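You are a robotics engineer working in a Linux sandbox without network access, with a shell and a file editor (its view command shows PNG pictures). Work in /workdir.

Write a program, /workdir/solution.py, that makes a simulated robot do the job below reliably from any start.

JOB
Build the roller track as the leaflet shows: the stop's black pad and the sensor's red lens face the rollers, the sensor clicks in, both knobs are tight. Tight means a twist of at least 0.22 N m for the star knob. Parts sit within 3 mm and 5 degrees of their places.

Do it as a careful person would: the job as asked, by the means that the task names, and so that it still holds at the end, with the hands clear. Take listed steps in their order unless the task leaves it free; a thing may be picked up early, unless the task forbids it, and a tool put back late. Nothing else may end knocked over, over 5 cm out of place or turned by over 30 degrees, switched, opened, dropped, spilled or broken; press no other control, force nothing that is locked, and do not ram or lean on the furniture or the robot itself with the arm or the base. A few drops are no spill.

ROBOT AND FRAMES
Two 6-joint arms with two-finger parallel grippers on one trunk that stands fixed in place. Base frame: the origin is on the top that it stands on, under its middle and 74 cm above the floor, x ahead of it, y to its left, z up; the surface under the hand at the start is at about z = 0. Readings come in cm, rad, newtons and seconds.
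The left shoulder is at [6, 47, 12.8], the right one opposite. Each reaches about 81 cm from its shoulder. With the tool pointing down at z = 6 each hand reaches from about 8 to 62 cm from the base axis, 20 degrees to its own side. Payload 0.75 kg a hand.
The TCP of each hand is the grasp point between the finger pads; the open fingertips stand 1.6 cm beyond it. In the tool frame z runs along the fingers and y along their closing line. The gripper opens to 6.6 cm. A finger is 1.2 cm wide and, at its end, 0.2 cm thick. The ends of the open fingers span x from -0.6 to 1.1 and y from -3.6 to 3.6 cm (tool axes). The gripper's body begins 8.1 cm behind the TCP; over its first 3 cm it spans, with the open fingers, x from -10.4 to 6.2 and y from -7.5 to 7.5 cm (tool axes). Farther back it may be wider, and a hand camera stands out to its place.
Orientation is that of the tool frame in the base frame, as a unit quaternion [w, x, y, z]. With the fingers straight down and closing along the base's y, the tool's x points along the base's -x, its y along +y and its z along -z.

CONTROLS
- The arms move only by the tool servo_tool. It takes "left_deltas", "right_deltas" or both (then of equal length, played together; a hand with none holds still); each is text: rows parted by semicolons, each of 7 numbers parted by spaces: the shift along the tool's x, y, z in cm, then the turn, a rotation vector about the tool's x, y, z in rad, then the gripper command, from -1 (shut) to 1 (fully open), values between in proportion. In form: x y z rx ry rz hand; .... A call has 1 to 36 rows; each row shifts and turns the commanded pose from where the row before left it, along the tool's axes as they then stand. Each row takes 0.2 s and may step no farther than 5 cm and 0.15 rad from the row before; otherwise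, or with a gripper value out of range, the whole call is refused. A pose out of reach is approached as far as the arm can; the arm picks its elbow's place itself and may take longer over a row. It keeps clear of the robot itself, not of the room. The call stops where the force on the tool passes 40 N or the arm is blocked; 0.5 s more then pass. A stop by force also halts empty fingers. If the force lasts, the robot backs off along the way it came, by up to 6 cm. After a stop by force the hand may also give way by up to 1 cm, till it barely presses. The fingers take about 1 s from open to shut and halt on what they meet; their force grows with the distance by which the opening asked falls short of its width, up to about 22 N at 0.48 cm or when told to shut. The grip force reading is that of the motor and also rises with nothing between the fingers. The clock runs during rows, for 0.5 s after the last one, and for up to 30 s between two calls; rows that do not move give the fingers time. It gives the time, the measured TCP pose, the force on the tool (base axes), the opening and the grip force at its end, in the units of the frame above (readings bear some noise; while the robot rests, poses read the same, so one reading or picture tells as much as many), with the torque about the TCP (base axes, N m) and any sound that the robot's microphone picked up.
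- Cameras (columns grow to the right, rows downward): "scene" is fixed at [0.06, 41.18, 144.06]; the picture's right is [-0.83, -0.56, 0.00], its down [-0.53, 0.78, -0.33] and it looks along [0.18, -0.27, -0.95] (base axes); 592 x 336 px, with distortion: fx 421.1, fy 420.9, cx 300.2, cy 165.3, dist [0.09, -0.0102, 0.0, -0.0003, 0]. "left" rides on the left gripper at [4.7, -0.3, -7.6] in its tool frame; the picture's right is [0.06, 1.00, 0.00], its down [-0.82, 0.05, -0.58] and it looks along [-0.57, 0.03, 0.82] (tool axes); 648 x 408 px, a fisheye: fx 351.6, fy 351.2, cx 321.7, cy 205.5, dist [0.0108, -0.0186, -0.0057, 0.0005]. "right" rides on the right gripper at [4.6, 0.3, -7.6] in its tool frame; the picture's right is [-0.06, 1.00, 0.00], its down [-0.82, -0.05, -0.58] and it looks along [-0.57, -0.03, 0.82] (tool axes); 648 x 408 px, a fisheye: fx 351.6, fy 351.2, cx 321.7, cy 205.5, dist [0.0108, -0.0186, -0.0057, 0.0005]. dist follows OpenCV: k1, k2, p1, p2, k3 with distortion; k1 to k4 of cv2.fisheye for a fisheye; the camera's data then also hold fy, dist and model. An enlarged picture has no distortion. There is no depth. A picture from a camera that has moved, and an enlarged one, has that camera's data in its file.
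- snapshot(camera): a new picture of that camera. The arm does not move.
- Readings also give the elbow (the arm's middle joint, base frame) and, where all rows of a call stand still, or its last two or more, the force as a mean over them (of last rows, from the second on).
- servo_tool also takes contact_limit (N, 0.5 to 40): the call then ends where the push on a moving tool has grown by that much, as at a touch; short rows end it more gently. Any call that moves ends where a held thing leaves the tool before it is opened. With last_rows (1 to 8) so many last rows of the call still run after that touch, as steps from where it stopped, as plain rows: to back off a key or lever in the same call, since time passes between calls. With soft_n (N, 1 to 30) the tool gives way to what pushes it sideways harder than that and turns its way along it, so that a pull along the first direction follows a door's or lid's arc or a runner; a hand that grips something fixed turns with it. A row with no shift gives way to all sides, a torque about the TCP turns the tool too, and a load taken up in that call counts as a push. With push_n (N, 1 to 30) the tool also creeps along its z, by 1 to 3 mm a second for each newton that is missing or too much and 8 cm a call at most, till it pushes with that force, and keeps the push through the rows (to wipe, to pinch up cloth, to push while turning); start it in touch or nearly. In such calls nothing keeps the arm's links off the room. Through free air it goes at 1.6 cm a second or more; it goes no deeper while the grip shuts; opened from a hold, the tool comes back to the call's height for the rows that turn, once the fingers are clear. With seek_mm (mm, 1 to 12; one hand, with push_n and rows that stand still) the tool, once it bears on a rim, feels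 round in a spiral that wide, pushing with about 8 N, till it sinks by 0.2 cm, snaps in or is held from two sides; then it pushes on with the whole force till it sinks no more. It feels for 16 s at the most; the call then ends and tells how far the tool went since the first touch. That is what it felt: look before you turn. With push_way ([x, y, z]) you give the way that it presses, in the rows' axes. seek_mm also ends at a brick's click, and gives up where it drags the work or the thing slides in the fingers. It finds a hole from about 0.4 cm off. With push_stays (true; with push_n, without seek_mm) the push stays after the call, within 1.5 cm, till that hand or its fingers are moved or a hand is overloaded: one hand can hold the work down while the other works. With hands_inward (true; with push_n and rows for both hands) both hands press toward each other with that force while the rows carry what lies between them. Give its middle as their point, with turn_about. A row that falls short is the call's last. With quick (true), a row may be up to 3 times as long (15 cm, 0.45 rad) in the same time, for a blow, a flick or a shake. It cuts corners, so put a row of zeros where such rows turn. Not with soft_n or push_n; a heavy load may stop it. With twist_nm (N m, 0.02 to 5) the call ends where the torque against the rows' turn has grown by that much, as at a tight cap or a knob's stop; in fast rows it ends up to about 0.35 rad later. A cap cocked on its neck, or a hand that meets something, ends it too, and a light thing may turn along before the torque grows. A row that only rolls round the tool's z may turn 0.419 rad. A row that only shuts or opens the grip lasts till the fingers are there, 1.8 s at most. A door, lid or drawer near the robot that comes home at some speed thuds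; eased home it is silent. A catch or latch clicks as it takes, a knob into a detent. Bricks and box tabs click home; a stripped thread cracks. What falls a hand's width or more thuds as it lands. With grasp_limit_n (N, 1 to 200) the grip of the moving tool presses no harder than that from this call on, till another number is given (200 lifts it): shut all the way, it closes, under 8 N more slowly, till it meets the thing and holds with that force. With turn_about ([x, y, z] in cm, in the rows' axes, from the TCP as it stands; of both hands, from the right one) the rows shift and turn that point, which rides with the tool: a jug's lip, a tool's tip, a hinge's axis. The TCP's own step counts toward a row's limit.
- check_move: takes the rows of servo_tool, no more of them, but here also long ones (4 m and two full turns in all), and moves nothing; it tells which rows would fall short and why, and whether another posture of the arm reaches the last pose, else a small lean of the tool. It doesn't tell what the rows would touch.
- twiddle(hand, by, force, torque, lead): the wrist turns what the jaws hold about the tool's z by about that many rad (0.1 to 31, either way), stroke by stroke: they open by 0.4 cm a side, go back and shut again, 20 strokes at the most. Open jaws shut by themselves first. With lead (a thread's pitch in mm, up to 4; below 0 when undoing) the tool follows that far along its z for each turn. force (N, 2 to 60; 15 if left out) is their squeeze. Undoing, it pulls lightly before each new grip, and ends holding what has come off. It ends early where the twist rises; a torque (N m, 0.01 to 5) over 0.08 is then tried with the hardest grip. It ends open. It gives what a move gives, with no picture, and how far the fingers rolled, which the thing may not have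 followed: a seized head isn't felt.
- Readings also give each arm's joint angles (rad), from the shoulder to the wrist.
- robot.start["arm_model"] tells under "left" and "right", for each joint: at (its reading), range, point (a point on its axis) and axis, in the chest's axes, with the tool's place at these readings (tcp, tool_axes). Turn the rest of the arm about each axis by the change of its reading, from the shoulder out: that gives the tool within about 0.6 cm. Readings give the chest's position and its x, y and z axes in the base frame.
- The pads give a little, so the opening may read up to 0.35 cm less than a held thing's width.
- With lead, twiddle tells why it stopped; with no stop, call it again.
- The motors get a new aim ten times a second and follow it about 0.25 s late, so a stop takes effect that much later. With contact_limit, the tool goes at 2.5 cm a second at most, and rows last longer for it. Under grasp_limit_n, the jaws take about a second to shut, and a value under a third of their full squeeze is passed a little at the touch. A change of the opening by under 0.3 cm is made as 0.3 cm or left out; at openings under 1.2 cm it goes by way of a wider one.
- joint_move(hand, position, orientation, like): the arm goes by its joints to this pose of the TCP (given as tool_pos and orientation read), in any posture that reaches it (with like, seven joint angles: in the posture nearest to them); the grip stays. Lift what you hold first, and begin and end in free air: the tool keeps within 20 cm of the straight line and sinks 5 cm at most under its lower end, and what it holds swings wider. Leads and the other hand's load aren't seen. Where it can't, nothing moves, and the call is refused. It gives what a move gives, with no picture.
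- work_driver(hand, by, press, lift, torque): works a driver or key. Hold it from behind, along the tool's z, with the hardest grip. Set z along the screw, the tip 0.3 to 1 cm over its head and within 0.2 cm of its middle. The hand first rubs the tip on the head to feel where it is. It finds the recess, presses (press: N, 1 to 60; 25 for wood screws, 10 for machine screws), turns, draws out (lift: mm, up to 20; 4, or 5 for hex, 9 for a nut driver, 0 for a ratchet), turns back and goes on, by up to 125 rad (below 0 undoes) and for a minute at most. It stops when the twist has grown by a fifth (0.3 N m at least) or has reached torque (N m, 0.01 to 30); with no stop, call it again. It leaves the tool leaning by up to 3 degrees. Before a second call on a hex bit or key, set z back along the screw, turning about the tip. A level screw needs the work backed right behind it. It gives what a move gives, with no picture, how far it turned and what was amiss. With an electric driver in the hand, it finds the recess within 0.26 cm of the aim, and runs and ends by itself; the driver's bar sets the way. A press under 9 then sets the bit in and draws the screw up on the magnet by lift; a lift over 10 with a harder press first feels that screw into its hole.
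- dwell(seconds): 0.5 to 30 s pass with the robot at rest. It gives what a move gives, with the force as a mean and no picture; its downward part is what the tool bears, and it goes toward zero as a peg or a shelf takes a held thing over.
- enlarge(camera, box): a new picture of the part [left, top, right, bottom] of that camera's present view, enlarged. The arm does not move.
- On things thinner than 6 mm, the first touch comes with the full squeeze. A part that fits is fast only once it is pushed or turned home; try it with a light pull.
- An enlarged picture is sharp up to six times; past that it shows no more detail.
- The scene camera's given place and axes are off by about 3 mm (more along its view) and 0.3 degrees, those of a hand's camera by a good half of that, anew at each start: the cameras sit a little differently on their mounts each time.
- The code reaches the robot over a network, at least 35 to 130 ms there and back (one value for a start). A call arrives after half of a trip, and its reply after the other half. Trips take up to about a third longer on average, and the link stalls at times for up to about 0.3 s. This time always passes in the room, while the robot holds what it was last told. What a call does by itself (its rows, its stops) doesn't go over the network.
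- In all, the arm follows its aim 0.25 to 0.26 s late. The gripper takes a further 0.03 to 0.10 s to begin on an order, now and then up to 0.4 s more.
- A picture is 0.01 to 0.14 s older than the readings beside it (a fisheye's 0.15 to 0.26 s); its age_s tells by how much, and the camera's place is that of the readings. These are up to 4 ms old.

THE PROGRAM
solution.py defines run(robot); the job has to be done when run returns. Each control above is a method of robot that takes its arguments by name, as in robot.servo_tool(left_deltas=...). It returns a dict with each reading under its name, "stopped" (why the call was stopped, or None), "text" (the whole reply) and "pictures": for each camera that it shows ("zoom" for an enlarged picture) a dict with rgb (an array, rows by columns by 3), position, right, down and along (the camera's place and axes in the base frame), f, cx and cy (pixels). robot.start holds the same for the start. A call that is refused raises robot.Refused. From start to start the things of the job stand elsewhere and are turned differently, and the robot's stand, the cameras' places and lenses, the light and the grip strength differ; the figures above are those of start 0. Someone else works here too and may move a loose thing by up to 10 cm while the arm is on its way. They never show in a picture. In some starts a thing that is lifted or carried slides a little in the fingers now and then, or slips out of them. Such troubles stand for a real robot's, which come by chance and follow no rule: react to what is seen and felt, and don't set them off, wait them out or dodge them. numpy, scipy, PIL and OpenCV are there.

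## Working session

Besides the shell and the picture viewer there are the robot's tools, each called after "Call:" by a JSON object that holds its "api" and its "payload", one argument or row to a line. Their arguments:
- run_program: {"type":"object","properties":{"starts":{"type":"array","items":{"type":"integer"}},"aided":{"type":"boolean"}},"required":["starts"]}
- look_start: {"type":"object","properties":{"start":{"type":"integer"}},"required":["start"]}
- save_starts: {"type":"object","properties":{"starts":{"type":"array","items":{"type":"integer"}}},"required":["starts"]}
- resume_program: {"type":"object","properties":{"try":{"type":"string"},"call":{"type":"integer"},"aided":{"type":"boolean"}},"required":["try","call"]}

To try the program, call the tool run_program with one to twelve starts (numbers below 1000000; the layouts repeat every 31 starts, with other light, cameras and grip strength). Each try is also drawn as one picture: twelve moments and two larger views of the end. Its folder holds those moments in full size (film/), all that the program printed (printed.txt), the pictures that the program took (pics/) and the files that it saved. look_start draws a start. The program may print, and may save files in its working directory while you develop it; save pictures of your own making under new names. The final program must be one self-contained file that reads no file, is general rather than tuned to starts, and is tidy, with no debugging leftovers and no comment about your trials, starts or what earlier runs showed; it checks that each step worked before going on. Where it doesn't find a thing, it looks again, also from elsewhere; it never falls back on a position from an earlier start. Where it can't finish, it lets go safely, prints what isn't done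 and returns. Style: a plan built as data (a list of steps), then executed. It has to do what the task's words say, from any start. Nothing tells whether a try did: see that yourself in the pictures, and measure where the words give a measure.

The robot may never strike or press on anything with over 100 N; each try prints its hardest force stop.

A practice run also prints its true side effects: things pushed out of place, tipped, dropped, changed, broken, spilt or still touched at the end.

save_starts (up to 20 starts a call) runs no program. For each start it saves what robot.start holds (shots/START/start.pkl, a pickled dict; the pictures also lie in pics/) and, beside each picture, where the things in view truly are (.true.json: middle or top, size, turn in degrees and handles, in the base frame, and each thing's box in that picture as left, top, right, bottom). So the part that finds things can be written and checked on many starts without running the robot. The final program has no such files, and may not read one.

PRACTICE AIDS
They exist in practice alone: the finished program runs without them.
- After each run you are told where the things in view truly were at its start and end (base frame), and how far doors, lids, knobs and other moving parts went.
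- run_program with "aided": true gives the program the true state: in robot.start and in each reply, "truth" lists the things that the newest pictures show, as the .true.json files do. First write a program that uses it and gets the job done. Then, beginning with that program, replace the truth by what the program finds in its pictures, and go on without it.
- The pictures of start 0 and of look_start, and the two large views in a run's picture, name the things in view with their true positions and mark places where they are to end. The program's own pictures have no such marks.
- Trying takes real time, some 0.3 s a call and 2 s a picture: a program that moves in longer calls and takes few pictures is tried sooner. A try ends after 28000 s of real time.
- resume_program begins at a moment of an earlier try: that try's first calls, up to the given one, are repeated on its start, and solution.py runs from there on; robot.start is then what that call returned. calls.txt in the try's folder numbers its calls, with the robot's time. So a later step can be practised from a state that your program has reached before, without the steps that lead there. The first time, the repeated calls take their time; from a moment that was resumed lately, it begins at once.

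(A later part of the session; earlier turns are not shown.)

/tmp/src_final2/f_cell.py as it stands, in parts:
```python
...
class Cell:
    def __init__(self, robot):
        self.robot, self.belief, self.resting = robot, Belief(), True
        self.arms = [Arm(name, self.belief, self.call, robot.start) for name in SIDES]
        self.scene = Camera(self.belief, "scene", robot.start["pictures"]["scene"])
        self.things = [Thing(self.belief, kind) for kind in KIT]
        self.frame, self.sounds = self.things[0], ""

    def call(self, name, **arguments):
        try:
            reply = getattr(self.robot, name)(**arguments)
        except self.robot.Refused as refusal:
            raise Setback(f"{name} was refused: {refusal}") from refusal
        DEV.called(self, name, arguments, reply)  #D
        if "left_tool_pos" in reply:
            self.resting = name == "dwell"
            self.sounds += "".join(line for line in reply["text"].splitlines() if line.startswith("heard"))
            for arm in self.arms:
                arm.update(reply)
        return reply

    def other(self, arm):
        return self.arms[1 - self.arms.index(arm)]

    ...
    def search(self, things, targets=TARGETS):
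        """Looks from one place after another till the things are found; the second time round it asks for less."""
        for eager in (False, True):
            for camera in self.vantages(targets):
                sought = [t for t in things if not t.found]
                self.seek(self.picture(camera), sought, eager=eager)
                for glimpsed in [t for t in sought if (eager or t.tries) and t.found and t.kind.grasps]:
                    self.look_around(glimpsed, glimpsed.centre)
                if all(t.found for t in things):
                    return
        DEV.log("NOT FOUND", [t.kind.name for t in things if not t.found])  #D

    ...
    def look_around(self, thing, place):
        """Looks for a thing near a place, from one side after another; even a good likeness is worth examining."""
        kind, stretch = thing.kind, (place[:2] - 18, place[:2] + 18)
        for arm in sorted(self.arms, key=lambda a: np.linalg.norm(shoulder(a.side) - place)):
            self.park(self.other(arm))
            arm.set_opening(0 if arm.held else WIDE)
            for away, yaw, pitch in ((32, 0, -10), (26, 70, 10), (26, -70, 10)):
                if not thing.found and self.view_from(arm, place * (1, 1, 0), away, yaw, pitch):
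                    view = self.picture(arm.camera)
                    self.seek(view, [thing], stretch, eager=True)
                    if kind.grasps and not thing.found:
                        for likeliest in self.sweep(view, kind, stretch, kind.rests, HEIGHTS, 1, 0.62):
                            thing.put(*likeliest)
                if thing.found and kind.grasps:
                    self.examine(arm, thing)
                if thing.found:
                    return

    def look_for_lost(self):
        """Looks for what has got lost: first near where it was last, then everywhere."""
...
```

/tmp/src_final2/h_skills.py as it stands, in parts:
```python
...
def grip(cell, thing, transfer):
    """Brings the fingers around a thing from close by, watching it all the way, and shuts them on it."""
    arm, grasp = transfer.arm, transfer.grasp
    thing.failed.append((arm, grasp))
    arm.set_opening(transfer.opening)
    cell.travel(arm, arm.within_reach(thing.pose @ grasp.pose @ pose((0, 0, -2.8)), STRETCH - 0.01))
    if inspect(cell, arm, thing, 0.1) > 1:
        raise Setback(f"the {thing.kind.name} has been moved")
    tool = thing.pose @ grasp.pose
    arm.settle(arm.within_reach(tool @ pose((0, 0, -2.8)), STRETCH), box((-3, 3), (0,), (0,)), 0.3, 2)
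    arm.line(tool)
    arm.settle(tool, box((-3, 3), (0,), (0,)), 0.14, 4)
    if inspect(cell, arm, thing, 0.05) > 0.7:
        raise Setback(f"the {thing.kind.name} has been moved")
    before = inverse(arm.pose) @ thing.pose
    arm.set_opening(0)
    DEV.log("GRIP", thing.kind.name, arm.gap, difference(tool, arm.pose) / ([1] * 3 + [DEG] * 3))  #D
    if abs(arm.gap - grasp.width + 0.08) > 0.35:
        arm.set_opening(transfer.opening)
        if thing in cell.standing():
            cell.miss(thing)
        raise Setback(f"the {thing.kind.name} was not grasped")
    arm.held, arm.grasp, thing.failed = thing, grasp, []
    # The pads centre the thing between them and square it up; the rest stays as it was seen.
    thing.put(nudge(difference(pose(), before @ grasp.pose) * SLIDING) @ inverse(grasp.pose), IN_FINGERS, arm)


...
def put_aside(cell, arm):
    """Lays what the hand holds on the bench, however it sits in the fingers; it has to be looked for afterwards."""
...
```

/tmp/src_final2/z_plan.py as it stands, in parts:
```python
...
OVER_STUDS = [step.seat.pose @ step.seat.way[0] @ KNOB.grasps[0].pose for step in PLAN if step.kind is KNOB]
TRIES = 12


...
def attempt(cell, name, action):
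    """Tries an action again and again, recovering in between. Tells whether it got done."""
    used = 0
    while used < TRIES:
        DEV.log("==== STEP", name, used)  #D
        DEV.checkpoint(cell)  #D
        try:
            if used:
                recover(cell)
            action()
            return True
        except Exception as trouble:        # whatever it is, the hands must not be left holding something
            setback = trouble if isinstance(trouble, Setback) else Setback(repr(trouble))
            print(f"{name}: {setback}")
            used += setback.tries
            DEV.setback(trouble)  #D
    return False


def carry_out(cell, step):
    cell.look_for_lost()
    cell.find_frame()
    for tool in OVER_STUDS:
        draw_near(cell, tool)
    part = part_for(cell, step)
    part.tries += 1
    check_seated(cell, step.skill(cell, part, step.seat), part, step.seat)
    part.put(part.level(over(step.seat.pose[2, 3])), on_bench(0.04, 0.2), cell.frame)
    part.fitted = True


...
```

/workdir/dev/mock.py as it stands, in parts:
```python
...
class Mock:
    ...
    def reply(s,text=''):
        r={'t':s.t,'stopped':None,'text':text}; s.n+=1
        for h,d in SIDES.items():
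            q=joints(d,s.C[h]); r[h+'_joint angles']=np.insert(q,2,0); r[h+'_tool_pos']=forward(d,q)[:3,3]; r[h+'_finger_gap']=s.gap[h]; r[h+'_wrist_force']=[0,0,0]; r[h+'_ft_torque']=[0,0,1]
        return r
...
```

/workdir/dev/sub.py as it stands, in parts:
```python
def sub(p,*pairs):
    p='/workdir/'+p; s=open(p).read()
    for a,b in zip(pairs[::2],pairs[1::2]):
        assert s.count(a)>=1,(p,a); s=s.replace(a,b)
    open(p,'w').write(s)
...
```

View /workdir/pics/a.png

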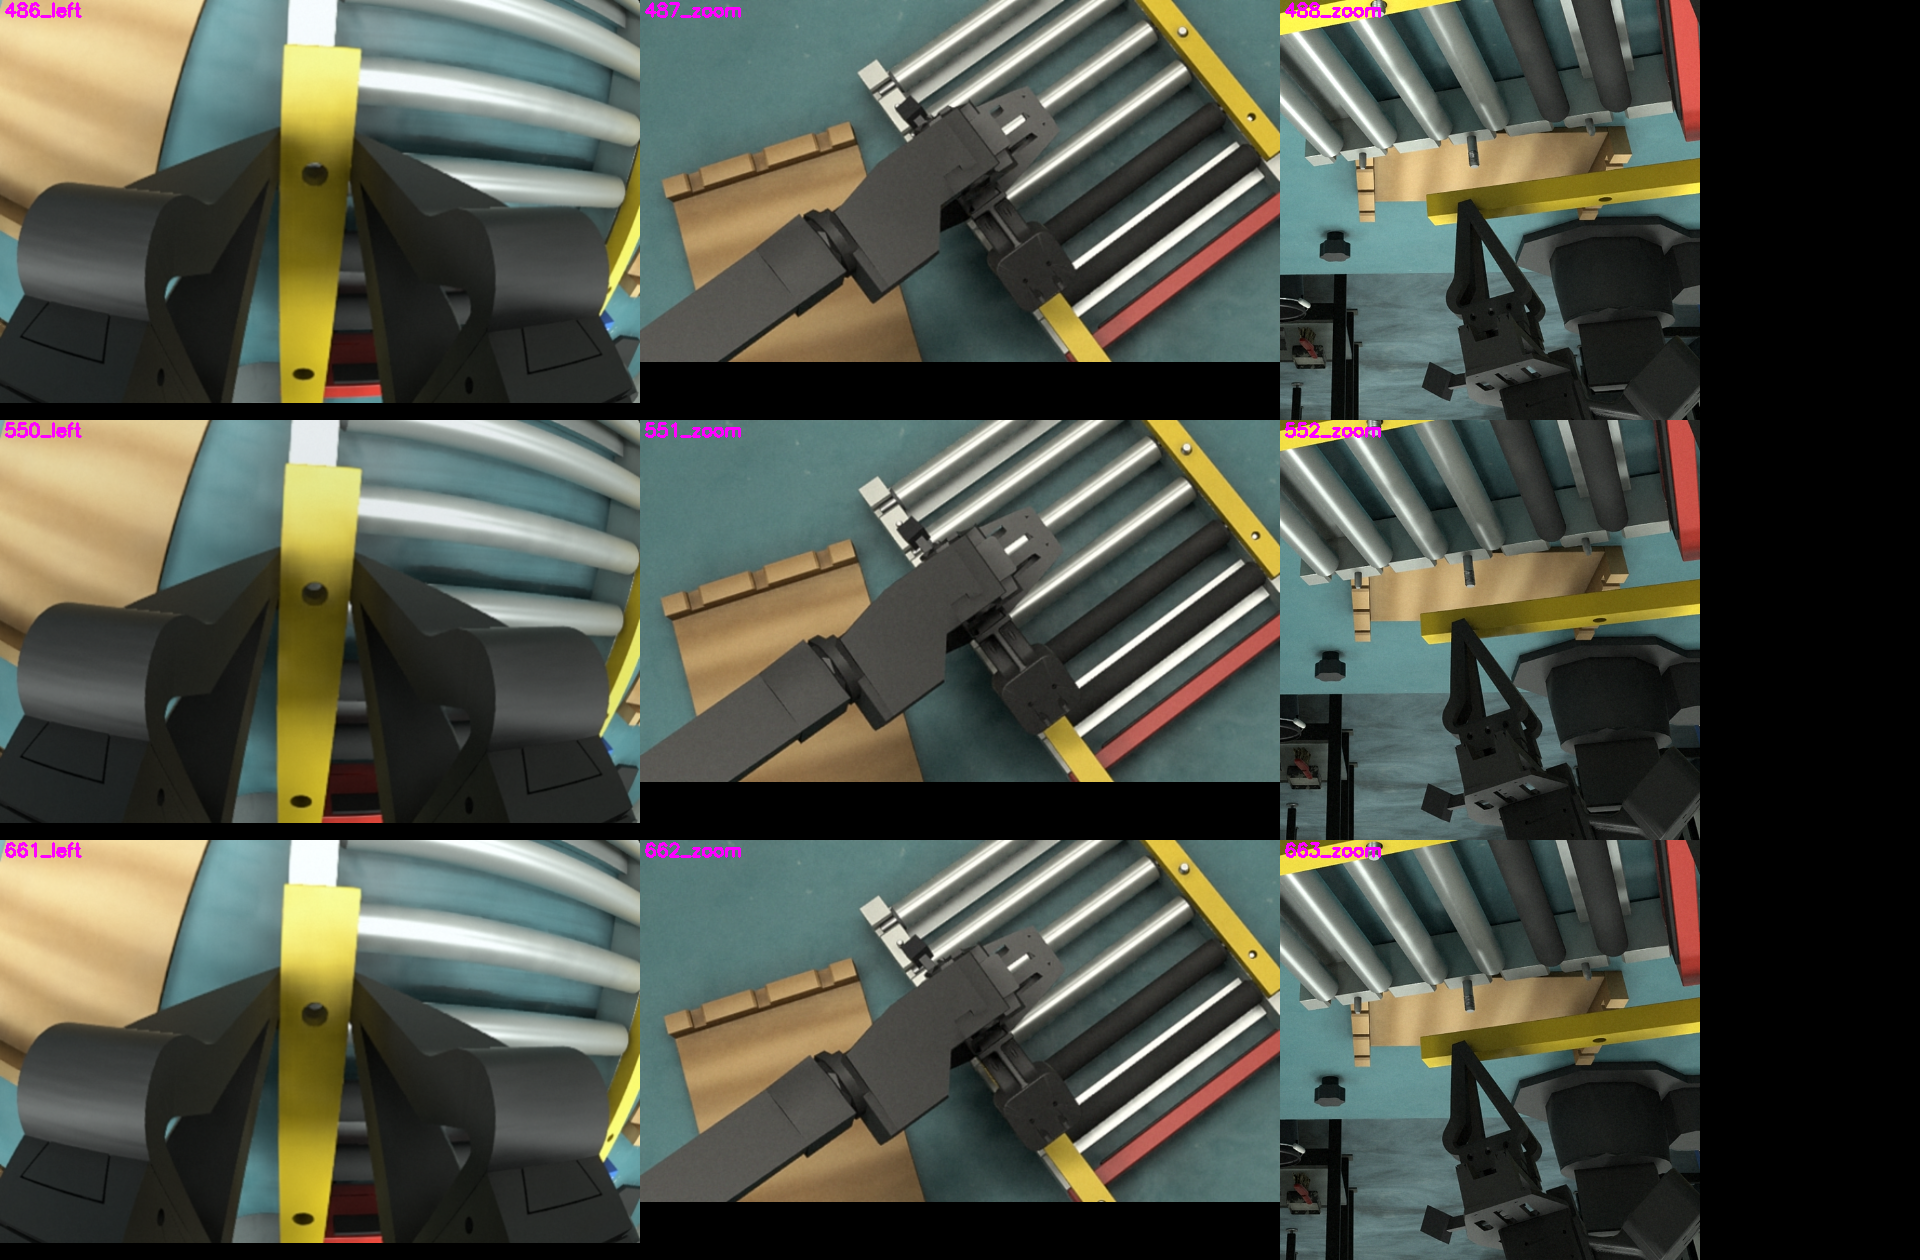

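```bash
cd /workdir/runs/048_start221/pics && python3 - <<'E'
import cv2,numpy as np
fs=['463_left','467_left','472_left','481_left','482_zoom','483_zoom']
ims=[]
for f in fs:
    im=cv2.imread(f+'.png'); s=min(640/im.shape[1],420/im.shape[0]); im=cv2.resize(im,None,fx=s,fy=s)
    c=np.zeros((420,640,3),np.uint8); c[:im.shape[0],:im.shape[1]]=im; cv2.putText(c,f,(4,16),0,0.6,(255,0,255),2); ims.append(c)
cv2.imwrite('/workdir/pics/a.png',np.vstack([np.hstack(ims[i:i+3]) for i in range(0,6,3)]))
E
cd /workdir; cat src/d_belief.py | sed -n 60,137p; grep -n "class Kind" -A32 src/b_parts.py; grep -n "class Fit" -A95 src/c_vision.py
```

```text
        self.failed = []                        # the arms and grasps that did not get hold of it
        self.turned, self.arm = 0.0, None       # how far a knob is screwed on, and by which arm
        self.slid = 0.0                         # how far the frame has been slid

    @property
    def found(self):
        return self.local is not None and (self.base is None or self.base.found)

    @property
    def pose(self):
        return self.base.pose @ self.local if self.base else self.local

    @property
    def body(self):
        return self.kind.shape, self.pose

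    @property
    def centre(self):
        return apply(self.pose, self.kind.shape.centre)

    def slopes(self):
        """How the error of its pose depends on the belief's unknowns."""
        own = self.belief.rows(self.span)
        return own + adjoint(inverse(self.local)) @ self.base.slopes() if self.base else own

    def put(self, place, spread, base=None):
        """Takes the thing to be at a new place, which is given in the base's axes."""
        self.base, self.local = base, place
        self.belief.fade(self.span, 0, 0)
        self.loosen(spread)

    def loosen(self, spread):
        """Adds doubt: shifts along the base's axes and turns about them."""
        ways = np.kron(np.eye(2), self.local[:3, :3].T) * spread
        if self.kind in ROLLERS:
            ways[4] = 0
        if self.kind is KNOB:       # on its side, it rolls
            ways = np.c_[ways, np.eye(6)[5] * spread[5] * np.hypot(*self.local[2, :2])]
        self.belief.fade(self.span, 1, ways @ ways.T)

    def turn(self, mix_up):
        """Takes the thing to lie the other way round."""
        self.local, covariance, carry = self.local @ mix_up, self.belief.covariance, adjoint(inverse(mix_up))
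        covariance[self.span] = carry @ covariance[self.span]
        covariance[:, self.span] = covariance[:, self.span] @ carry.T

    def level(self, rest):
        """Its pose, if it lay exactly as the resting pose has it, shifted and turned about the vertical."""
        stand = self.local @ inverse(rest)
        return flat(*stand[:2, 3], heading(stand)) @ rest

    def lose(self):
        self.base = self.local = None


def on_bench(shift, degrees):
    """The doubt about a thing that lies flat."""
    return np.array([shift, shift, 0.01, 0.001, 0.001, degrees * DEG])


class Camera(Thing):
    """The scene camera, or the one on an arm; that one learns how it sits from the fingers in its picture."""

    def __init__(self, belief, name, picture, arm=None):
        super().__init__(belief, None)
        self.name, self.lens = name, View(picture, self)
        if arm:
            spread = block_diag(np.diag(np.r_[np.full(3, 0.15), np.full(3, 0.003)] ** 2), np.zeros((12, 12)))
            fit = Fit(self.lens, MOUNTS[name], fingers(arm.gap), spread).solve()
            self.put(fit.poses[0], np.r_[0.03, 0.02, 0.04, np.full(3, 0.1 * DEG)], arm)
            belief.fade(self.span, 1, fit.covariance[:6, :6])
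        else:
            axes = Rotation.from_matrix(np.array([picture["right"], picture["down"], picture["along"]]).T).as_matrix()
            self.put(pose(picture["position"], axes), np.r_[0.4, 0.4, 0.7, np.full(3, 0.35 * DEG)])

    @property
    def riders(self):
        return [(shape, inverse(self.local) @ T) for shape, T in fingers(self.base.gap)] if self.base else []
14:class Kind:
15-    """What is known of a sort of thing.
16-
17-    `tint` is its first solid's colour against the bench's, as logarithms: red over green, blue
18-    over green, and green. `rests` are the ways it can lie on the bench, the usual one first, and
19-    `yaws` the headings, in degrees, at which it is looked for. `stands` are the ways it may be set
20-    down. `twins` are turns that leave it the same, `mix_ups` turns after which it only looks much
21-    the same. `passes` are grasps in which it is handed to the other hand once it has fallen over.
22-    A thing that may lie turned any way about an axis has that as `spin`.
23-
24-    Its `skin` is a few points on its edges, its `core` a few well inside it, and its `marks` are
25-    the points that tell whether it lies in its place.
26-    """
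27-
28-    def __init__(self, name, solids, tint=None, rests=(pose(),), yaws=range(0, 180, 3), stands=(), twins=(pose(),),
29-                 mix_ups=(), grasps=(), passes=(), spin=None, **sampling):
30-        self.name, self.shape, self.tint = name, Shape(solids, **sampling), tint
31-        self.rests, self.yaws, self.stands = rests, yaws, stands or all_ways(rests[:1], 15)
32-        self.twins, self.mix_ups, self.grasps, self.passes = twins, list(mix_ups), list(grasps), passes
33-        self.skin = spread_out(self.shape.at, int(30 + 6 * min(self.shape.radius, 15)))
34-        self.marks = self.shape.centre + np.outer((-1, 1), self.shape.half * spin) if spin else self.skin
35-        half = solids[0].half * np.where(solids[0].half > 0.7 * solids[0].half.max(), 0.7, 0.4)
36-        self.core = solids[0].centre + np.vstack([box(*[(-h, h) for h in half * share]) for share in (0.2, 0.6, 1)])
37-
38-
39-class Grasp:
40-    """A pose of the tool in a thing's axes, with the width between the fingers.
41-
42-    A grasp that is askew only serves to fetch a thing from a place that is hard to reach.
43-    """
44-
45-    def __init__(self, place, width, cost, askew=False):
46-        self.pose, self.width, self.cost, self.askew = place, width, cost, askew
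120:class Fit:
121-    """Brings the bodies' edges onto those in a view, by moving the bodies and the camera.
122-
123-    A body is a shape with its pose in the room. The covariance is that of the camera's pose and
124-    of each body's, all in their own axes. `others` stand still and `riders` move with the camera;
125-    both only hide what lies behind them.
126-    """
127-
128-    def __init__(self, view, camera, bodies, covariance, others=(), riders=()):
129-        self.view, self.others, self.riders = view, list(others), list(riders)
130-        self.shapes = [shape for shape, _ in bodies]
131-        self.start = [camera] + [place for _, place in bodies]
132-        sizes, ways = np.linalg.eigh(covariance)
133-        self.root = (ways * np.sqrt(np.abs(sizes)))[:, sizes > 1e-10]
134-        self.x = np.zeros(self.root.shape[1])
135-        self.information = np.eye(len(self.x))
136-
137-    @property
138-    def poses(self):
139-        """The camera's pose, then the bodies'."""
140-        steps = (self.root @ self.x).reshape(-1, 6)
141-        return [T @ nudge(step) for T, step in zip(self.start, steps)]
142-
143-    @property
144-    def covariance(self):
145-        return self.root @ np.linalg.solve(self.information, self.root.T)
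146-
147-    def edges(self):
148-        """Yields each body's edges, and how their pixels move with the unknowns."""
149-        camera, *places = self.poses
150-        seen = [(shape, inverse(camera) @ T) for shape, T in list(zip(self.shapes, places)) + self.others] + self.riders
151-        for k, (shape, T) in enumerate(seen[:len(places)]):
152-            edges = Edges(self.view, shape, T, seen[:k] + seen[k + 1:], places[k][2, :3])
153-            if len(edges):
154-                X = apply(T, edges.at)
155-                slope = np.stack([(self.view.pixels(X + d) - edges.pixels) * 1e3 for d in np.eye(3) * 1e-3], -1)
156-                own = slope @ T[:3, :3]
157-                J = np.dstack([own, np.cross(edges.at[:, None], own)]) @ self.root[6 * k + 6:6 * k + 12]
158-                yield k, edges, J - np.dstack([slope, np.cross(X[:, None], slope)]) @ self.root[:6]
159-
160-    def refine(self, reaches):
161-        for reach in reaches:
162-            rows = [(np.einsum("ni,nij->nj", e.across, J), *e.search(reach), e.share) for _, e, J in self.edges()]
163-            if not rows:
164-                break
165-            J, offset, strength, share = map(np.concatenate, zip(*rows))
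166-            base = 0.5 * share * np.minimum(strength / 10, 1)
167-            step = np.zeros(len(self.x))
168-            for width in np.geomspace(reach, max(0.8, reach / 5), 5):
169-                weight = base / (1 + ((offset - J @ step) / width) ** 2) ** 2
170-                self.information = (J.T * weight) @ J + np.eye(len(step))
171-                step = np.linalg.solve(self.information, J.T @ (weight * offset) - self.x)
172-            self.x = self.x + step
173-        return self.rate()
174-
175-    def rate(self):
176-        """Notes for each body how much edge should show, and what share of it does."""
177-        self.shown, met = np.full(len(self.shapes), 1e-6), np.zeros(len(self.shapes))
178-        for k, edges, _ in self.edges():
179-            offset, strength = edges.search(3)
180-            self.shown[k] += edges.share.sum()
181-            met[k] += edges.share @ (np.minimum(strength / 5, 1) * np.exp(-0.5 * (offset / edges.play) ** 2))
182-        self.match = met / self.shown
183-        self.score = met.sum() - 0.4 * self.shown.sum() - 0.5 * self.x @ self.x
184-        return self
185-
186-    def guesses(self, count):
187-        """The most promising values of the unknowns, from a grid over their main effects."""
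188-        view, parts = self.view, [(e, J) for _, e, J in self.edges()]
189-        if not parts:
190-            return []
191-        pixels, across, mix, share = (np.concatenate([getattr(e, n) for e, _ in parts])
192-                                      for n in ("pixels", "across", "mix", "share"))
193-        J = np.concatenate([J for _, J in parts])
194-        pick = evenly(share, 160)
195-        pixels, across, mix, J = pixels[pick], across[pick], mix[pick], J[pick]
196-        _, sizes, ways = np.linalg.svd(J.reshape(-1, J.shape[2]) / np.sqrt(len(J)), full_matrices=False)
197-        sizes, ways, pitch = sizes[:4], ways[:4], 2.5
198-        while np.prod(2 * (3 * sizes // pitch) + 1) > 30000:
199-            pitch *= 1.1
200-        axes = [np.arange(-n, n + 1) * pitch / (s + 1e-9) for s in sizes for n in [3 * s // pitch]]
201-        grid = np.stack(np.meshgrid(*axes), -1).reshape(-1, len(sizes))
202-        grid = grid[(grid ** 2).sum(1) < 13] @ ways
203-        slopes = view.slopes(pitch)
204-        merit = -0.5 * (grid ** 2).sum(1)
205-        for p, n, m, j in zip(pixels, across, mix, J):
206-            at = p + grid @ j.T
207-            col, row = np.clip(at + 0.5, 0, view.size - 1).astype(int).T
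208-            value = edge_strength([s[row, col] for s in slopes], n, m)
209-            merit += np.where(view.inside(at), np.clip(value / 25, -0.3, 1), 0.15)
210-        best = []
211-        while len(best) < count and merit.max() > -np.inf:
212-            best.append(grid[merit.argmax()])
213-            merit[np.linalg.norm((grid - best[-1]) @ ways.T * sizes, axis=1) < 2.2 * pitch] = -np.inf
214-        return [self.x + step for step in best if np.linalg.norm(step @ ways.T * sizes) > 2]
215-
```

View /workdir/pics/a.png

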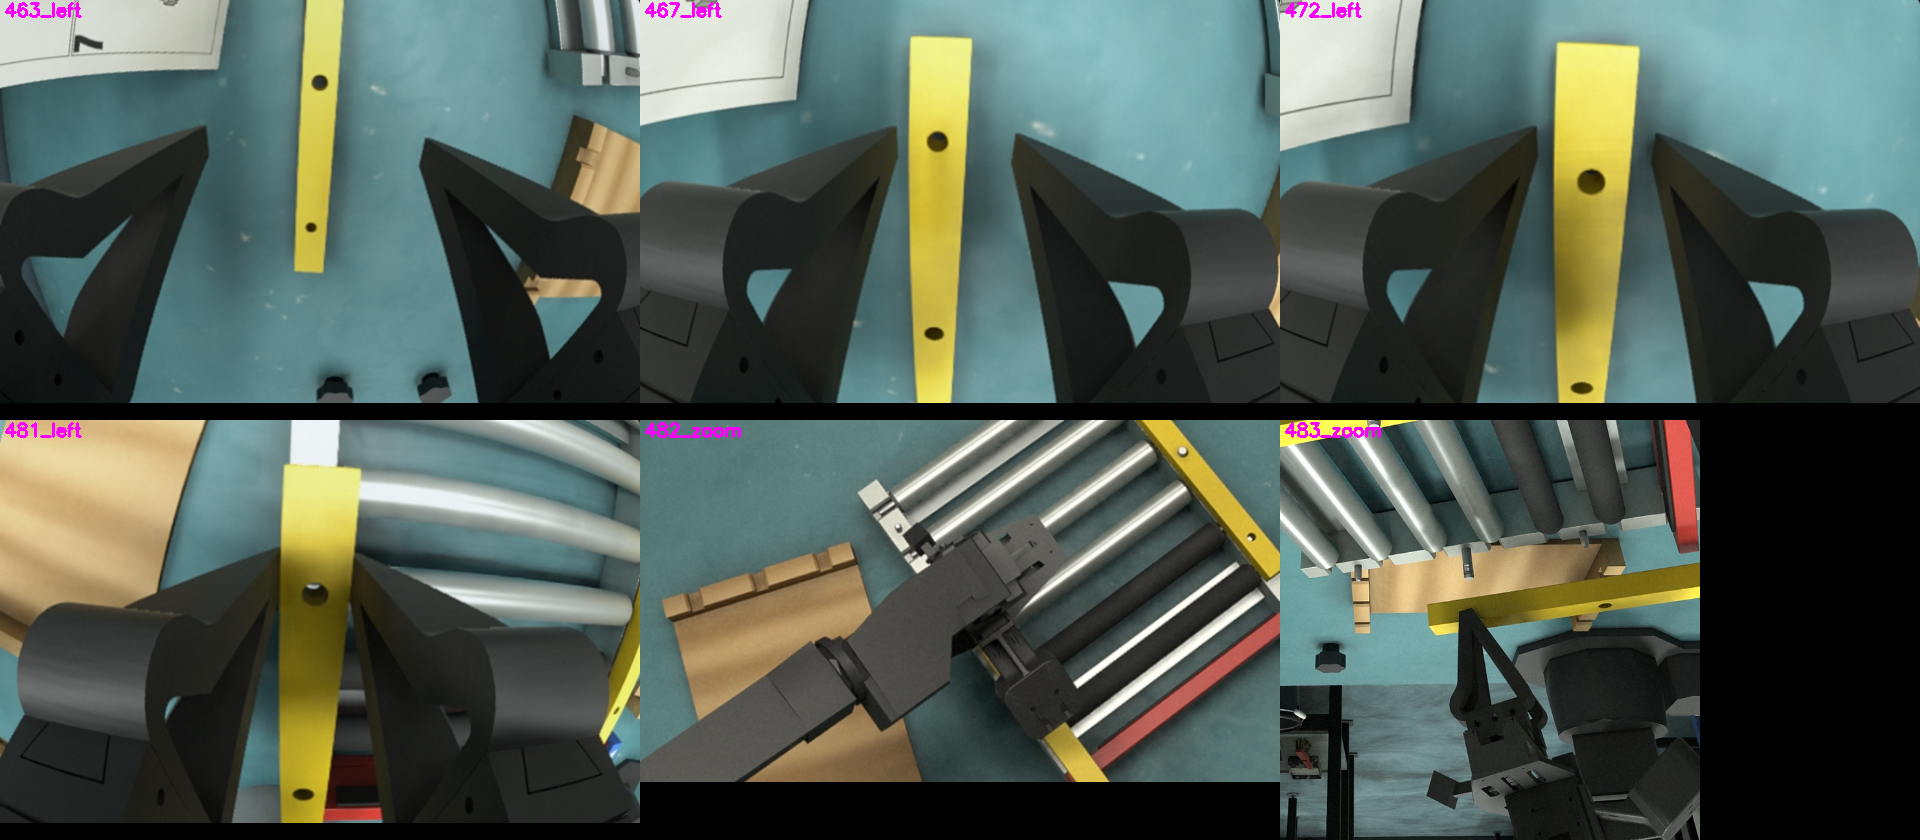

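```bash
cd /workdir && sed -n 48,60p src/d_belief.py && python3 - <<'E'
exec(open('dev/sub.py').read())
sub('src/f_cell.py', """        self.frame, self.sounds = self.things[0], ""
""", """        self.frame, self.sounds = self.things[0], ""
        self.time, self.deadline = robot.start["t"], np.inf
""", """            self.resting = name == "dwell"
""", """            self.resting, self.time = name == "dwell", reply["t"]
""", """    def other(self, arm):
""", """    @property
    def late(self):
        return self.time > self.deadline

    def other(self, arm):
""", """                if all(t.found for t in things):
                    return
""", """                if self.late or all(t.found for t in things):
                    return
""", """                if thing.found:
                    return

    def look_for_lost""", """                if self.late or thing.found:
                    return

    def look_for_lost""")
sub('src/h_skills.py', """    arm.held, arm.grasp, thing.failed = thing, grasp, []
""", """    arm.held, arm.grasp, thing.failed, thing.taken = thing, grasp, [], thing.tries
""")
sub('src/d_belief.py', """        self.failed = []  """, """        self.taken = 0                          # in which try it was last gripped
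        self.failed = []  """)
sub('src/z_plan.py', """TRIES = 12
""", """TRIES = 12          # for each step
PATIENCE = 1200     # and how many seconds it may take before it is given up
""", """    used = 0
    while used < TRIES:
""", """    used, cell.deadline = 0, cell.time + PATIENCE
    while used < TRIES and not cell.late:
""", """def carry_out(cell, step):
    cell.look_for_lost()
""", """def carry_out(cell, step):
    for arm in cell.arms:
        if arm.held and arm.held.tries > arm.held.taken:    # it has failed twice in this grasp, so it is taken anew
            put_aside(cell, arm)
    cell.look_for_lost()
""")
E
sed -n 1,40p dev/mock.py; grep -n "tries" src/*.py
```

```text
            setattr(*entry, value)


class Thing:
    """A thing with its pose: in the room, or on a base (a hand or another thing) that carries it."""

    def __init__(self, belief, kind):
        self.belief, self.kind, self.base, self.local = belief, kind, None, None
        self.span = belief.add(self, "local")
        self.last = None                        # where it was when it got lost
        self.fallen = []                        # the way it came to rest after that
        self.fitted, self.tries = False, 0
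        self.failed = []                        # the arms and grasps that did not get hold of it
exec(open('/workdir/dev/ld.py').read())
import io,traceback
NAMES={'track frame':FRAME,'roller cradle':CRADLE,'steel roller':STEEL,'brake roller':BRAKE,'end stop':STOP,'guide rail':GUIDE,'star knob':KNOB,'photo sensor':SENSOR,'leaflet':LEAFLET}
class Mock:
    class Refused(Exception): pass
    def __init__(s,st):
        s.start=pickle.load(open(f'/workdir/shots/{st}/start.pkl','rb')); s.t=0; s.cell=None; s.n=0
        s.C={h:forward(d,np.delete(s.start[h+'_joint angles'],2)) for h,d in SIDES.items()}; s.gap={h:6.6 for h in SIDES}
    def reply(s,text=''):
        r={'t':s.t,'stopped':None,'text':text}; s.n+=1
        for h,d in SIDES.items():
            q=joints(d,s.C[h]); r[h+'_joint angles']=np.insert(q,2,0); r[h+'_tool_pos']=forward(d,q)[:3,3]; r[h+'_finger_gap']=s.gap[h]; r[h+'_wrist_force']=[0,0,0]; r[h+'_ft_torque']=[0,0,1]
        return r
    def dwell(s,seconds): s.t+=seconds; return s.reply()
    def joint_move(s,hand,position,orientation,like): s.C[hand]=pose(position,q2R(orientation)); return s.reply()
    def twiddle(s,hand,**k): s.gap[hand]=4.1; return s.reply(TW)
    def servo_tool(s,**k):
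        for h,d in SIDES.items():
            if h+'_deltas' not in k: continue
            rows=np.array([[float(v) for v in r.split()] for r in k[h+'_deltas'].split(';')]); assert len(rows)<=36
            stop='twist_nm' in k and len(rows)>8 and max(t.turned for t in s.cell.things if not t.fitted)>28
            if stop: rows=rows[:-6]
            for r in rows:
                assert np.linalg.norm(r[:3])<5 and (np.linalg.norm(r[3:6])<.15 or np.abs(r[:5]).max()<1e-4 and abs(r[5])<.419),r
                s.C[h]=s.C[h]@nudge(r[:6]); s.t+=.2
                if np.linalg.norm(wrist(d,s.C[h]))>60.55: return s.reply('out of reach')
            g=(r[6]+1)*3.3
            if g>0: s.gap[h]=g
            elif s.gap[h]>0:
                a=[a for a in s.cell.arms if a.name==h][0]
                if not a.held:
                    t=min(s.cell.standing(),key=lambda t:np.linalg.norm(t.centre-a.pose[:3,3])*(1 if t.kind.grasps else 99)-(3 if t.kind is GUIDE and not t.fitted else 0)); s.gap[h]=t.kind.grasps[0].width-.1 if np.linalg.norm(t.centre-a.pose[:3,3])<6 and not (t.kind is SENSOR and t.base is s.cell.frame) and (t.kind is KNOB or a.pose[2,3]<7.7) else 0
        s.t+=.5; r=s.reply('heard: snap' if len(rows)==3 else '')
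        if stop: r['stopped']='twist'
        return r
TW='the twist rose'
def setup(st,rng=None):
    TR=json.load(open(f'/workdir/shots/{st}/pics/000_scene.true.json'))['things']; R=Mock(st)
    def survey(c):
        R.cell=c
src/c_vision.py:217:        tries = []
src/c_vision.py:220:            tries.append((self.refine((7, 5, 3)).score, self.x))
src/c_vision.py:221:        self.x = max(tries, key=lambda t: t[0])[1]
src/d_belief.py:8:    def __init__(self, reason, tries=1):
src/d_belief.py:10:        self.tries = tries      # how many of the step's tries it uses up
src/d_belief.py:17:        self.covariance, self.entries = np.zeros((0, 0)), []
src/d_belief.py:23:        self.entries.append((owner, name))
src/d_belief.py:37:        for (owner, name), step in zip(self.entries, (gain @ fit.x).reshape(-1, 6)):
src/d_belief.py:43:        return self.covariance.copy(), [getattr(*entry) for entry in self.entries]
src/d_belief.py:47:        for entry, value in zip(self.entries, saved[1]):
src/d_belief.py:59:        self.fitted, self.tries = False, 0
src/e_arm.py:253:    def settle(self, tool, points, tolerance, tries=6):
src/e_arm.py:259:        for _ in range(tries):
src/f_cell.py:255:                for glimpsed in [t for t in sought if (eager or t.tries) and t.found and t.kind.grasps]:
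src/f_cell.py:335:            raise Setback("the frame is not to be seen", tries=3)
src/h_skills.py:54:    arm.held, arm.grasp, thing.failed, thing.taken = thing, grasp, [], thing.tries
src/h_skills.py:348:    if not is_seated(cell, thing, seat) or thing.tries % 2:
src/z_plan.py:34:        raise Setback(f"no {step.kind.name} is to be seen", tries=4)
src/z_plan.py:37:               key=lambda t: (t.base not in cell.arms + [cell.frame], t.tries // 3, np.linalg.norm(t.centre - seat)))
src/z_plan.py:76:            used += setback.tries
src/z_plan.py:83:        if arm.held and arm.held.tries > arm.held.taken:    # it has failed twice in this grasp, so it is taken anew
src/z_plan.py:90:    part.tries += 1
```

```bash
cd /workdir && python3 - <<'E'
exec(open('dev/sub.py').read())
sub('src/z_plan.py', """    for arm in cell.arms:
        if arm.held and arm.held.tries > arm.held.taken:    # it has failed twice in this grasp, so it is taken anew
            put_aside(cell, arm)
    cell.look_for_lost()
""", """    give_up_grasps(cell)
    cell.look_for_lost()
""", """def carry_out(cell, step):
""", '''def give_up_grasps(cell):
    """Sets down a part that has twice failed to go in as it is held, so that it is found and taken anew."""
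    for arm in cell.arms:
        if arm.held and arm.held.tries > arm.held.taken:
            arm.held.taken = arm.held.tries
            put_aside(cell, arm)


def carry_out(cell, step):
''')
E
tail -22 dev/mock.py | cut -c1-200; python3 dev/build.py; timeout 100 python3 dev/mock.py 4 2>&1 | tail -5; python3 dev/build.py --final; grep -n "DEV\|#D\|#F\|hooks\|open(" solution.py; awk 'length>120' solution.py | wc -l; python3 -c "import solution; print('ok')"
```

```text
            if K is LEAFLET: T=T@flat(0,0,np.pi/2)
            if rng is not None and K is not LEAFLET: T=shifted(T,np.r_[rng.normal(0,.1,2),0])
            x.put(T,np.zeros(6))
        for x in c.things:
            if x.kind is LEAFLET and not x.found: x.put(flat(69,0,0),np.zeros(6))
            if x.kind is BENCH: x.put(flat(80,c.frame.centre[1]-63,0),np.zeros(6))
    Cell.survey=survey; Cell.picture=lambda *a,**k:None; Cell.measure=lambda s,v,t,*a,**k:(list(t),[]); Cell.sort_out=lambda *a,**k:None; Cell.roller_sort=lambda *a:None; globals()['is_fast']=lambda a
    return R
if __name__=='__main__':
  for st in map(int,sys.argv[1:]):
    DEV.f=io.StringIO(); DEV.calls=0; DEV.opt={'steps':range(12),'mock':1}; DEV.save=lambda:None; t0=time.time(); R=setup(st)
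    try: run(R)
    except Exception: print(st); traceback.print_exc(limit=-3)
    L=DEV.f.getvalue(); open(f'/tmp/mock{st}.log','w').write(L)
    P=[l.split(' ',2)[2] for l in L.split('\n') if ' plan ' in l]
    import re
    out=[]; 
    for blk in L.split('==== STEP')[1:]:
        p=[l for l in blk.split('\n') if ' plan ' in l][:1]
        e=re.findall(r"\('(\w)\w+', \d+, '(\w+)'",p[0]) if p else []
        out.append('/'.join(a[0].upper()+a[1]+'+'+b[1] for a,b in zip(e[::2],e[1::2]))+('!' if 'SETBACK' in blk else ''))
    print(st,'%.0fs %d calls cpu %.0f'%(R.t,R.n,time.time()-t0),' '.join(out),set(re.findall('SETBACK (.*)',L)))
2400 lines
4 664s 319 calls cpu 10  L0+0 R0+0 L1+0 R0+0 L0+1 R0+0 R0+0 R1+1/R5+9 R0+0 L0+0 L0+0/R0+0 L0+0  set()
2355 lines
0
ok
```

Call:
{"api": "run_program", "payload": {
  "starts": [221,252,228,229,230,231]
}}

```text
start 221: the program ran to its end; ended at 1138 s after 674 calls; force stops 0; side effects: none; picture: runs/049_start221/film.png
truly, at the start (base frame, cm): track frame middle [27.4, -6.7, 3.2], turned -162.0 degrees; steel roller middle [23.0, 27.3, 2.2], turned -90.0 degrees; steel roller middle [35.2, -31.7, 2.2], turned -83.0 degrees; steel roller middle [22.9, 16.1, 2.2], turned -90.0 degrees; steel roller middle [36.5, -42.9, 2.2], turned -83.0 degrees; brake roller middle [22.9, 21.7, 2.2], turned -90.0 degrees; brake roller middle [35.8, -37.3, 2.2], turned -83.0 degrees; end stop middle [30.6, -55.2, 2.5], turned 78.0 degrees; guide rail middle [54.0, 15.2, 0.8], turned -86.0 degrees; guide rail middle [53.3, -24.8, 0.8], turned -85.0 degrees; star knob middle [48.6, 42.8, 1.3], turned 67.0 degrees; star knob middle [38.5, 41.8, 1.3], turned 121.0 degrees; photo sensor middle [64.5, -35.4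, 1.0], turned -84.0 degrees; roller cradle middle [35.8, -37.4, 1.3], turned -83.0 degrees; roller cradle middle [22.9, 21.6, 1.3], turned -90.0 degrees; leaflet middle [68.6, -6.4, 13.3], turned -93.0 degrees
truly, at the end (base frame, cm): track frame middle [27.4, -6.7, 3.2], turned -162.0 degrees; steel roller middle [31.3, -4.0, 3.4], turned 18.0 degrees; steel roller middle [35.6, -2.5, 3.4], turned 18.0 degrees; steel roller middle [40.0, -1.2, 3.4], turned 18.0 degrees; steel roller middle [26.9, -5.3, 3.4], turned 18.0 degrees; brake roller middle [22.6, -6.8, 3.4], turned -162.0 degrees; brake roller middle [18.1, -8.2, 3.4], turned 18.0 degrees; end stop middle [13.7, -9.5, 3.9], turned -162.0 degrees; guide rail middle [25.6, 6.2, 4.9], turned 18.0 degrees; guide rail middle [32.6, -15.5, 4.9], turned 18.0 degrees; star knob middle [25.6, 6.2, 6.9], turned 132.0 degrees; star knob middle [32.6, -15.5, 6.9], turned -48.0 degrees; photo sensor middle [20.4, -22.6, 4.3], turned -163.0 degrees; roller cradle middle [35.8, -37.4, 1.3], turned -83.0 degrees; roller cradle middle [22.9, 21.6, 1.3], turned -91.0 degrees
The roller track is built.

start 252: the program ran to its end; ended at 1298 s after 768 calls; force stops 0; side effects: none; picture: runs/049_start252/film.png
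truly, at the start (base frame, cm): track frame middle [27.4, -6.7, 3.2], turned -162.0 degrees; steel roller middle [23.0, 27.3, 2.2], turned -90.0 degrees; steel roller middle [35.2, -31.7, 2.2], turned -83.0 degrees; steel roller middle [22.9, 16.1, 2.2], turned -90.0 degrees; steel roller middle [36.5, -42.9, 2.2], turned -83.0 degrees; brake roller middle [22.9, 21.7, 2.2], turned -90.0 degrees; brake roller middle [35.8, -37.3, 2.2], turned -83.0 degrees; end stop middle [30.6, -55.2, 2.5], turned 78.0 degrees; guide rail middle [54.0, 15.2, 0.8], turned -86.0 degrees; guide rail middle [53.3, -24.8, 0.8], turned -85.0 degrees; star knob middle [48.6, 42.8, 1.3], turned 67.0 degrees; star knob middle [38.5, 41.8, 1.3], turned 121.0 degrees; photo sensor middle [64.5, -35.4, 1.0], turned -84.0 degrees; roller cradle middle [35.8, -37.4, 1.3], turned -83.0 degrees; roller cradle middle [22.9, 21.6, 1.3], turned -90.0 degrees
truly, at the end (base frame, cm): track frame middle [27.3, -6.8, 3.2], turned -162.0 degrees; steel roller middle [31.2, -4.1, 3.4], turned 18.0 degrees; steel roller middle [35.6, -2.5, 3.4], turned 18.0 degrees; steel roller middle [40.1, -1.3, 3.4], turned 18.0 degrees; steel roller middle [26.9, -5.4, 3.4], turned 18.0 degrees; brake roller middle [22.5, -6.8, 3.4], turned -162.0 degrees; brake roller middle [18.1, -8.2, 3.4], turned 18.0 degrees; end stop middle [13.7, -9.5, 3.9], turned -162.0 degrees; guide rail middle [25.6, 6.1, 4.9], turned 17.0 degrees; guide rail middle [32.5, -15.6, 4.9], turned 18.0 degrees; star knob middle [25.6, 6.1, 6.9], turned -61.0 degrees; star knob middle [32.5, -15.6, 6.9], turned -45.0 degrees; photo sensor middle [20.4, -22.6, 4.3], turned -162.0 degrees; roller cradle middle [35.8, -37.4, 1.3], turned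 -83.0 degrees; roller cradle middle [22.9, 21.7, 1.3], turned -90.0 degrees
star knob 1 tight: the star knob is not where it was
The roller track is built.

start 228: the program ran to its end; ended at 1194 s after 734 calls; force stops 0; side effects: none; picture: runs/049_start228/film.png
truly, at the start (base frame, cm): track frame middle [28.1, -6.9, 3.2], turned -83.0 degrees; steel roller middle [29.5, 27.2, 2.2], turned -90.0 degrees; steel roller middle [32.7, -34.2, 2.2], turned -89.0 degrees; steel roller middle [29.5, 16.0, 2.2], turned -90.0 degrees; steel roller middle [32.9, -45.4, 2.2], turned -89.0 degrees; brake roller middle [29.5, 21.6, 2.2], turned -90.0 degrees; brake roller middle [32.8, -39.8, 2.2], turned -89.0 degrees; end stop middle [38.9, -59.5, 2.5], turned 105.0 degrees; guide rail middle [48.9, 34.4, 0.8], turned -80.0 degrees; guide rail middle [49.9, -19.5, 0.8], turned -100.0 degrees; star knob middle [27.2, 38.5, 1.3], turned -33.0 degrees; star knob middle [31.4, 46.8, 1.3], turned 0.0 degrees; photo sensor middle [51.7, -39.3, 1.0], turned 30.0 degrees; roller cradle middle [32.8, -39.8, 1.3], turned -89.0 degrees; roller cradle middle [29.5, 21.5, 1.3], turned -90.0 degrees; leaflet middle [63.9, -7.0, 13.3], turned -90.0 degrees
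truly, at the end (base frame, cm): track frame middle [28.1, -6.9, 3.2], turned -83.0 degrees; steel roller middle [25.7, 2.0, 3.4], turned -83.0 degrees; steel roller middle [26.2, -2.5, 3.4], turned -83.0 degrees; steel roller middle [25.0, 6.5, 3.4], turned -83.0 degrees; steel roller middle [26.7, -7.1, 3.4], turned 97.0 degrees; brake roller middle [27.8, -16.2, 3.4], turned 97.0 degrees; brake roller middle [27.3, -11.6, 3.4], turned 97.0 degrees; end stop middle [28.3, -20.8, 3.9], turned -83.0 degrees; guide rail middle [15.1, -6.1, 4.9], turned -84.0 degrees; guide rail middle [37.7, -3.5, 4.9], turned -83.0 degrees; star knob middle [37.8, -3.5, 6.9], turned 2.0 degrees; star knob middle [15.1, -6.1, 6.9], turned -72.0 degrees; photo sensor middle [42.3, -16.8, 4.3], turned -84.0 degrees; roller cradle middle [32.8, -39.9, 1.3], turned -89.0 degrees; roller cradle middle [29.5, 21.7, 1.3], turned -90.0 degrees
The roller track is built.

start 229: the program ran to its end; ended at 1218 s after 729 calls; force stops 0; side effects: none; picture: runs/049_start229/film.png
truly, at the start (base frame, cm): track frame middle [26.1, -8.4, 3.2], turned -5.0 degrees; steel roller middle [27.9, 26.9, 2.2], turned -86.0 degrees; steel roller middle [32.4, -29.7, 2.2], turned -82.0 degrees; steel roller middle [28.7, 15.8, 2.2], turned -86.0 degrees; steel roller middle [34.0, -40.8, 2.2], turned -82.0 degrees; brake roller middle [28.3, 21.4, 2.2], turned -86.0 degrees; brake roller middle [33.2, -35.3, 2.2], turned -82.0 degrees; end stop middle [30.0, -51.0, 2.5], turned -74.0 degrees; guide rail middle [51.2, 11.7, 0.8], turned -73.0 degrees; guide rail middle [55.7, -19.2, 0.8], turned -88.0 degrees; star knob middle [25.0, 40.6, 1.3], turned 118.0 degrees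; star knob middle [43.8, 34.4, 1.3], turned 25.0 degrees; photo sensor middle [53.7, -43.6, 1.0], turned 22.0 degrees; roller cradle middle [33.2, -35.3, 1.3], turned -82.0 degrees; roller cradle middle [28.3, 21.3, 1.3], turned -86.0 degrees; leaflet middle [69.2, -11.5, 13.3], turned -90.0 degrees
truly, at the end (base frame, cm): track frame middle [26.0, -8.7, 3.2], turned -4.0 degrees; steel roller middle [26.0, -10.1, 3.4], turned 176.0 degrees; steel roller middle [12.2, -9.1, 3.4], turned -4.0 degrees; steel roller middle [16.8, -9.4, 3.4], turned -4.0 degrees; steel roller middle [21.4, -9.7, 3.4], turned -4.0 degrees; brake roller middle [35.1, -10.8, 3.4], turned -4.0 degrees; brake roller middle [30.6, -10.4, 3.4], turned -4.0 degrees; end stop middle [39.8, -11.1, 3.9], turned -4.0 degrees; guide rail middle [24.5, 1.5, 4.9], turned 176.0 degrees; guide rail middle [22.8, -21.2, 4.9], turned -4.0 degrees; star knob middle [22.9, -21.3, 6.9], turned 113.0 degrees; star knob middle [24.5, 1.5, 6.9], turned 0.0 degrees; photo sensor middle [38.4, 3.5, 4.3], turned -4.0 degrees; roller cradle middle [33.2, -35.4, 1.3], turned -82.0 degrees; roller cradle middle [28.3, 21.3, 1.3], turned -86.0 degrees
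The roller track is built.

start 230: the program ran to its end; ended at 1359 s after 797 calls; force stops 0; side effects: none; picture: runs/049_start230/film.png
truly, at the start (base frame, cm): track frame middle [28.2, -3.0, 3.2], turned -174.0 degrees; steel roller middle [33.0, 31.4, 2.2], turned -96.0 degrees; steel roller middle [29.0, -24.9, 2.2], turned -94.0 degrees; steel roller middle [31.8, 20.3, 2.2], turned -96.0 degrees; steel roller middle [28.3, -36.0, 2.2], turned -94.0 degrees; brake roller middle [32.4, 25.9, 2.2], turned -96.0 degrees; brake roller middle [28.7, -30.4, 2.2], turned -94.0 degrees; end stop middle [40.7, -54.0, 2.5], turned -121.0 degrees; guide rail middle [53.9, 23.7, 0.8], turned -80.0 degrees; guide rail middle [52.0, -6.2, 0.8], turned -78.0 degrees; star knob middle [43.2, 47.4, 1.3], turned -120.0 degrees; star knob middle [28.5, 47.2, 1.3], turned -37.0 degrees; photo sensor middle [64.3, -31.2, 1.0], turned -50.0 degrees; roller cradle middle [28.7, -30.5, 1.3], turned -94.0 degrees; roller cradle middle [32.4, 25.8, 1.3], turned -96.0 degrees; leaflet middle [69.3, -3.3, 13.3], turned -89.0 degrees
truly, at the end (base frame, cm): track frame middle [28.2, -3.0, 3.2], turned -174.0 degrees; steel roller middle [32.6, -1.1, 3.4], turned -174.0 degrees; steel roller middle [37.1, -0.5, 3.4], turned 6.0 degrees; steel roller middle [41.7, -0.1, 3.4], turned -174.0 degrees; steel roller middle [28.1, -1.5, 3.4], turned 6.0 degrees; brake roller middle [18.9, -2.7, 3.4], turned -174.0 degrees; brake roller middle [23.4, -2.0, 3.4], turned 6.0 degrees; end stop middle [14.3, -3.2, 3.9], turned -174.0 degrees; guide rail middle [29.1, 10.0, 4.9], turned -174.0 degrees; guide rail middle [31.6, -12.7, 4.9], turned 6.0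 degrees; star knob middle [29.1, 10.0, 6.9], turned -119.0 degrees; star knob middle [31.6, -12.7, 6.9], turned -179.0 degrees; photo sensor middle [18.3, -17.1, 4.3], turned -173.0 degrees; roller cradle middle [28.7, -30.5, 1.3], turned -94.0 degrees; roller cradle middle [32.4, 26.0, 1.3], turned -96.0 degrees
end stop in its slot: the end stop has slipped out
end stop in its slot: the right arm was stopped: stopped in row 5 (right hand): the held thing left the tool; the commanded pose is now the measured one
end stop in its slot: the end stop has slipped out
end stop in its slot: no way is seen to bring the end stop to its place
end stop in its slot: the end stop has slipped out
The roller track is built.

start 231: the program ran to its end; ended at 1139 s after 685 calls; force stops 0; side effects: none; picture: runs/049_start231/film.png
truly, at the start (base frame, cm): track frame middle [28.1, 2.0, 3.2], turned -16.0 degrees; steel roller middle [28.6, 36.3, 2.2], turned -86.0 degrees; steel roller middle [36.9, -20.4, 2.2], turned -90.0 degrees; steel roller middle [29.3, 25.1, 2.2], turned -86.0 degrees; steel roller middle [36.9, -31.6, 2.2], turned -90.0 degrees; brake roller middle [28.9, 30.7, 2.2], turned -86.0 degrees; brake roller middle [36.9, -26.0, 2.2], turned -90.0 degrees; end stop middle [28.3, -43.5, 2.5], turned 58.0 degrees; guide rail middle [52.1, 29.9, 0.8], turned -99.0 degrees; guide rail middle [52.8, -8.7, 0.8], turned -85.0 degrees; star knob middle [25.4, 53.6, 1.3], turned 46.0 degrees; star knob middle [38.5, 47.8, 1.3], turned 125.0 degrees; photo sensor middle [60.5, -21.9, 1.0], turned -167.0 degrees; roller cradle middle [36.9, -26.1, 1.3], turned -90.0 degrees; roller cradle middle [29.0, 30.6, 1.3], turned -86.0 degrees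; leaflet middle [67.0, 5.1, 13.3], turned -91.0 degrees
truly, at the end (base frame, cm): track frame middle [28.1, 2.1, 3.2], turned -16.0 degrees; steel roller middle [23.4, 1.9, 3.4], turned 164.0 degrees; steel roller middle [19.0, 3.3, 3.4], turned -16.0 degrees; steel roller middle [14.5, 4.4, 3.4], turned 164.0 degrees; steel roller middle [27.8, 0.8, 3.4], turned -16.0 degrees; brake roller middle [36.6, -1.8, 3.4], turned 164.0 degrees; brake roller middle [32.2, -0.5, 3.4], turned -16.0 degrees; end stop middle [41.1, -3.0, 3.9], turned -16.0 degrees; guide rail middle [28.7, 12.3, 4.9], turned 164.0 degrees; guide rail middle [22.5, -9.6, 4.9], turned -16.0 degrees; star knob middle [22.4, -9.6, 6.9], turned 9.0 degrees; star knob middle [28.6, 12.3, 6.9], turned 69.0 degrees; photo sensor middle [42.6, 11.5, 4.3], turned -16.0 degrees; roller cradle middle [28.9, 30.7, 1.3], turned -86.0 degrees; roller cradle middle [36.9, -26.1, 1.3], turned -90.0 degrees
The roller track is built.
```

```bash
cd /workdir && cp solution.py /tmp/solution_final3.py && rm -rf /tmp/src_final3 && cp -r src /tmp/src_final3 && md5sum solution.py
```

```text
2ac1799d1aff7566f60d3ea777991a87  solution.py
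```

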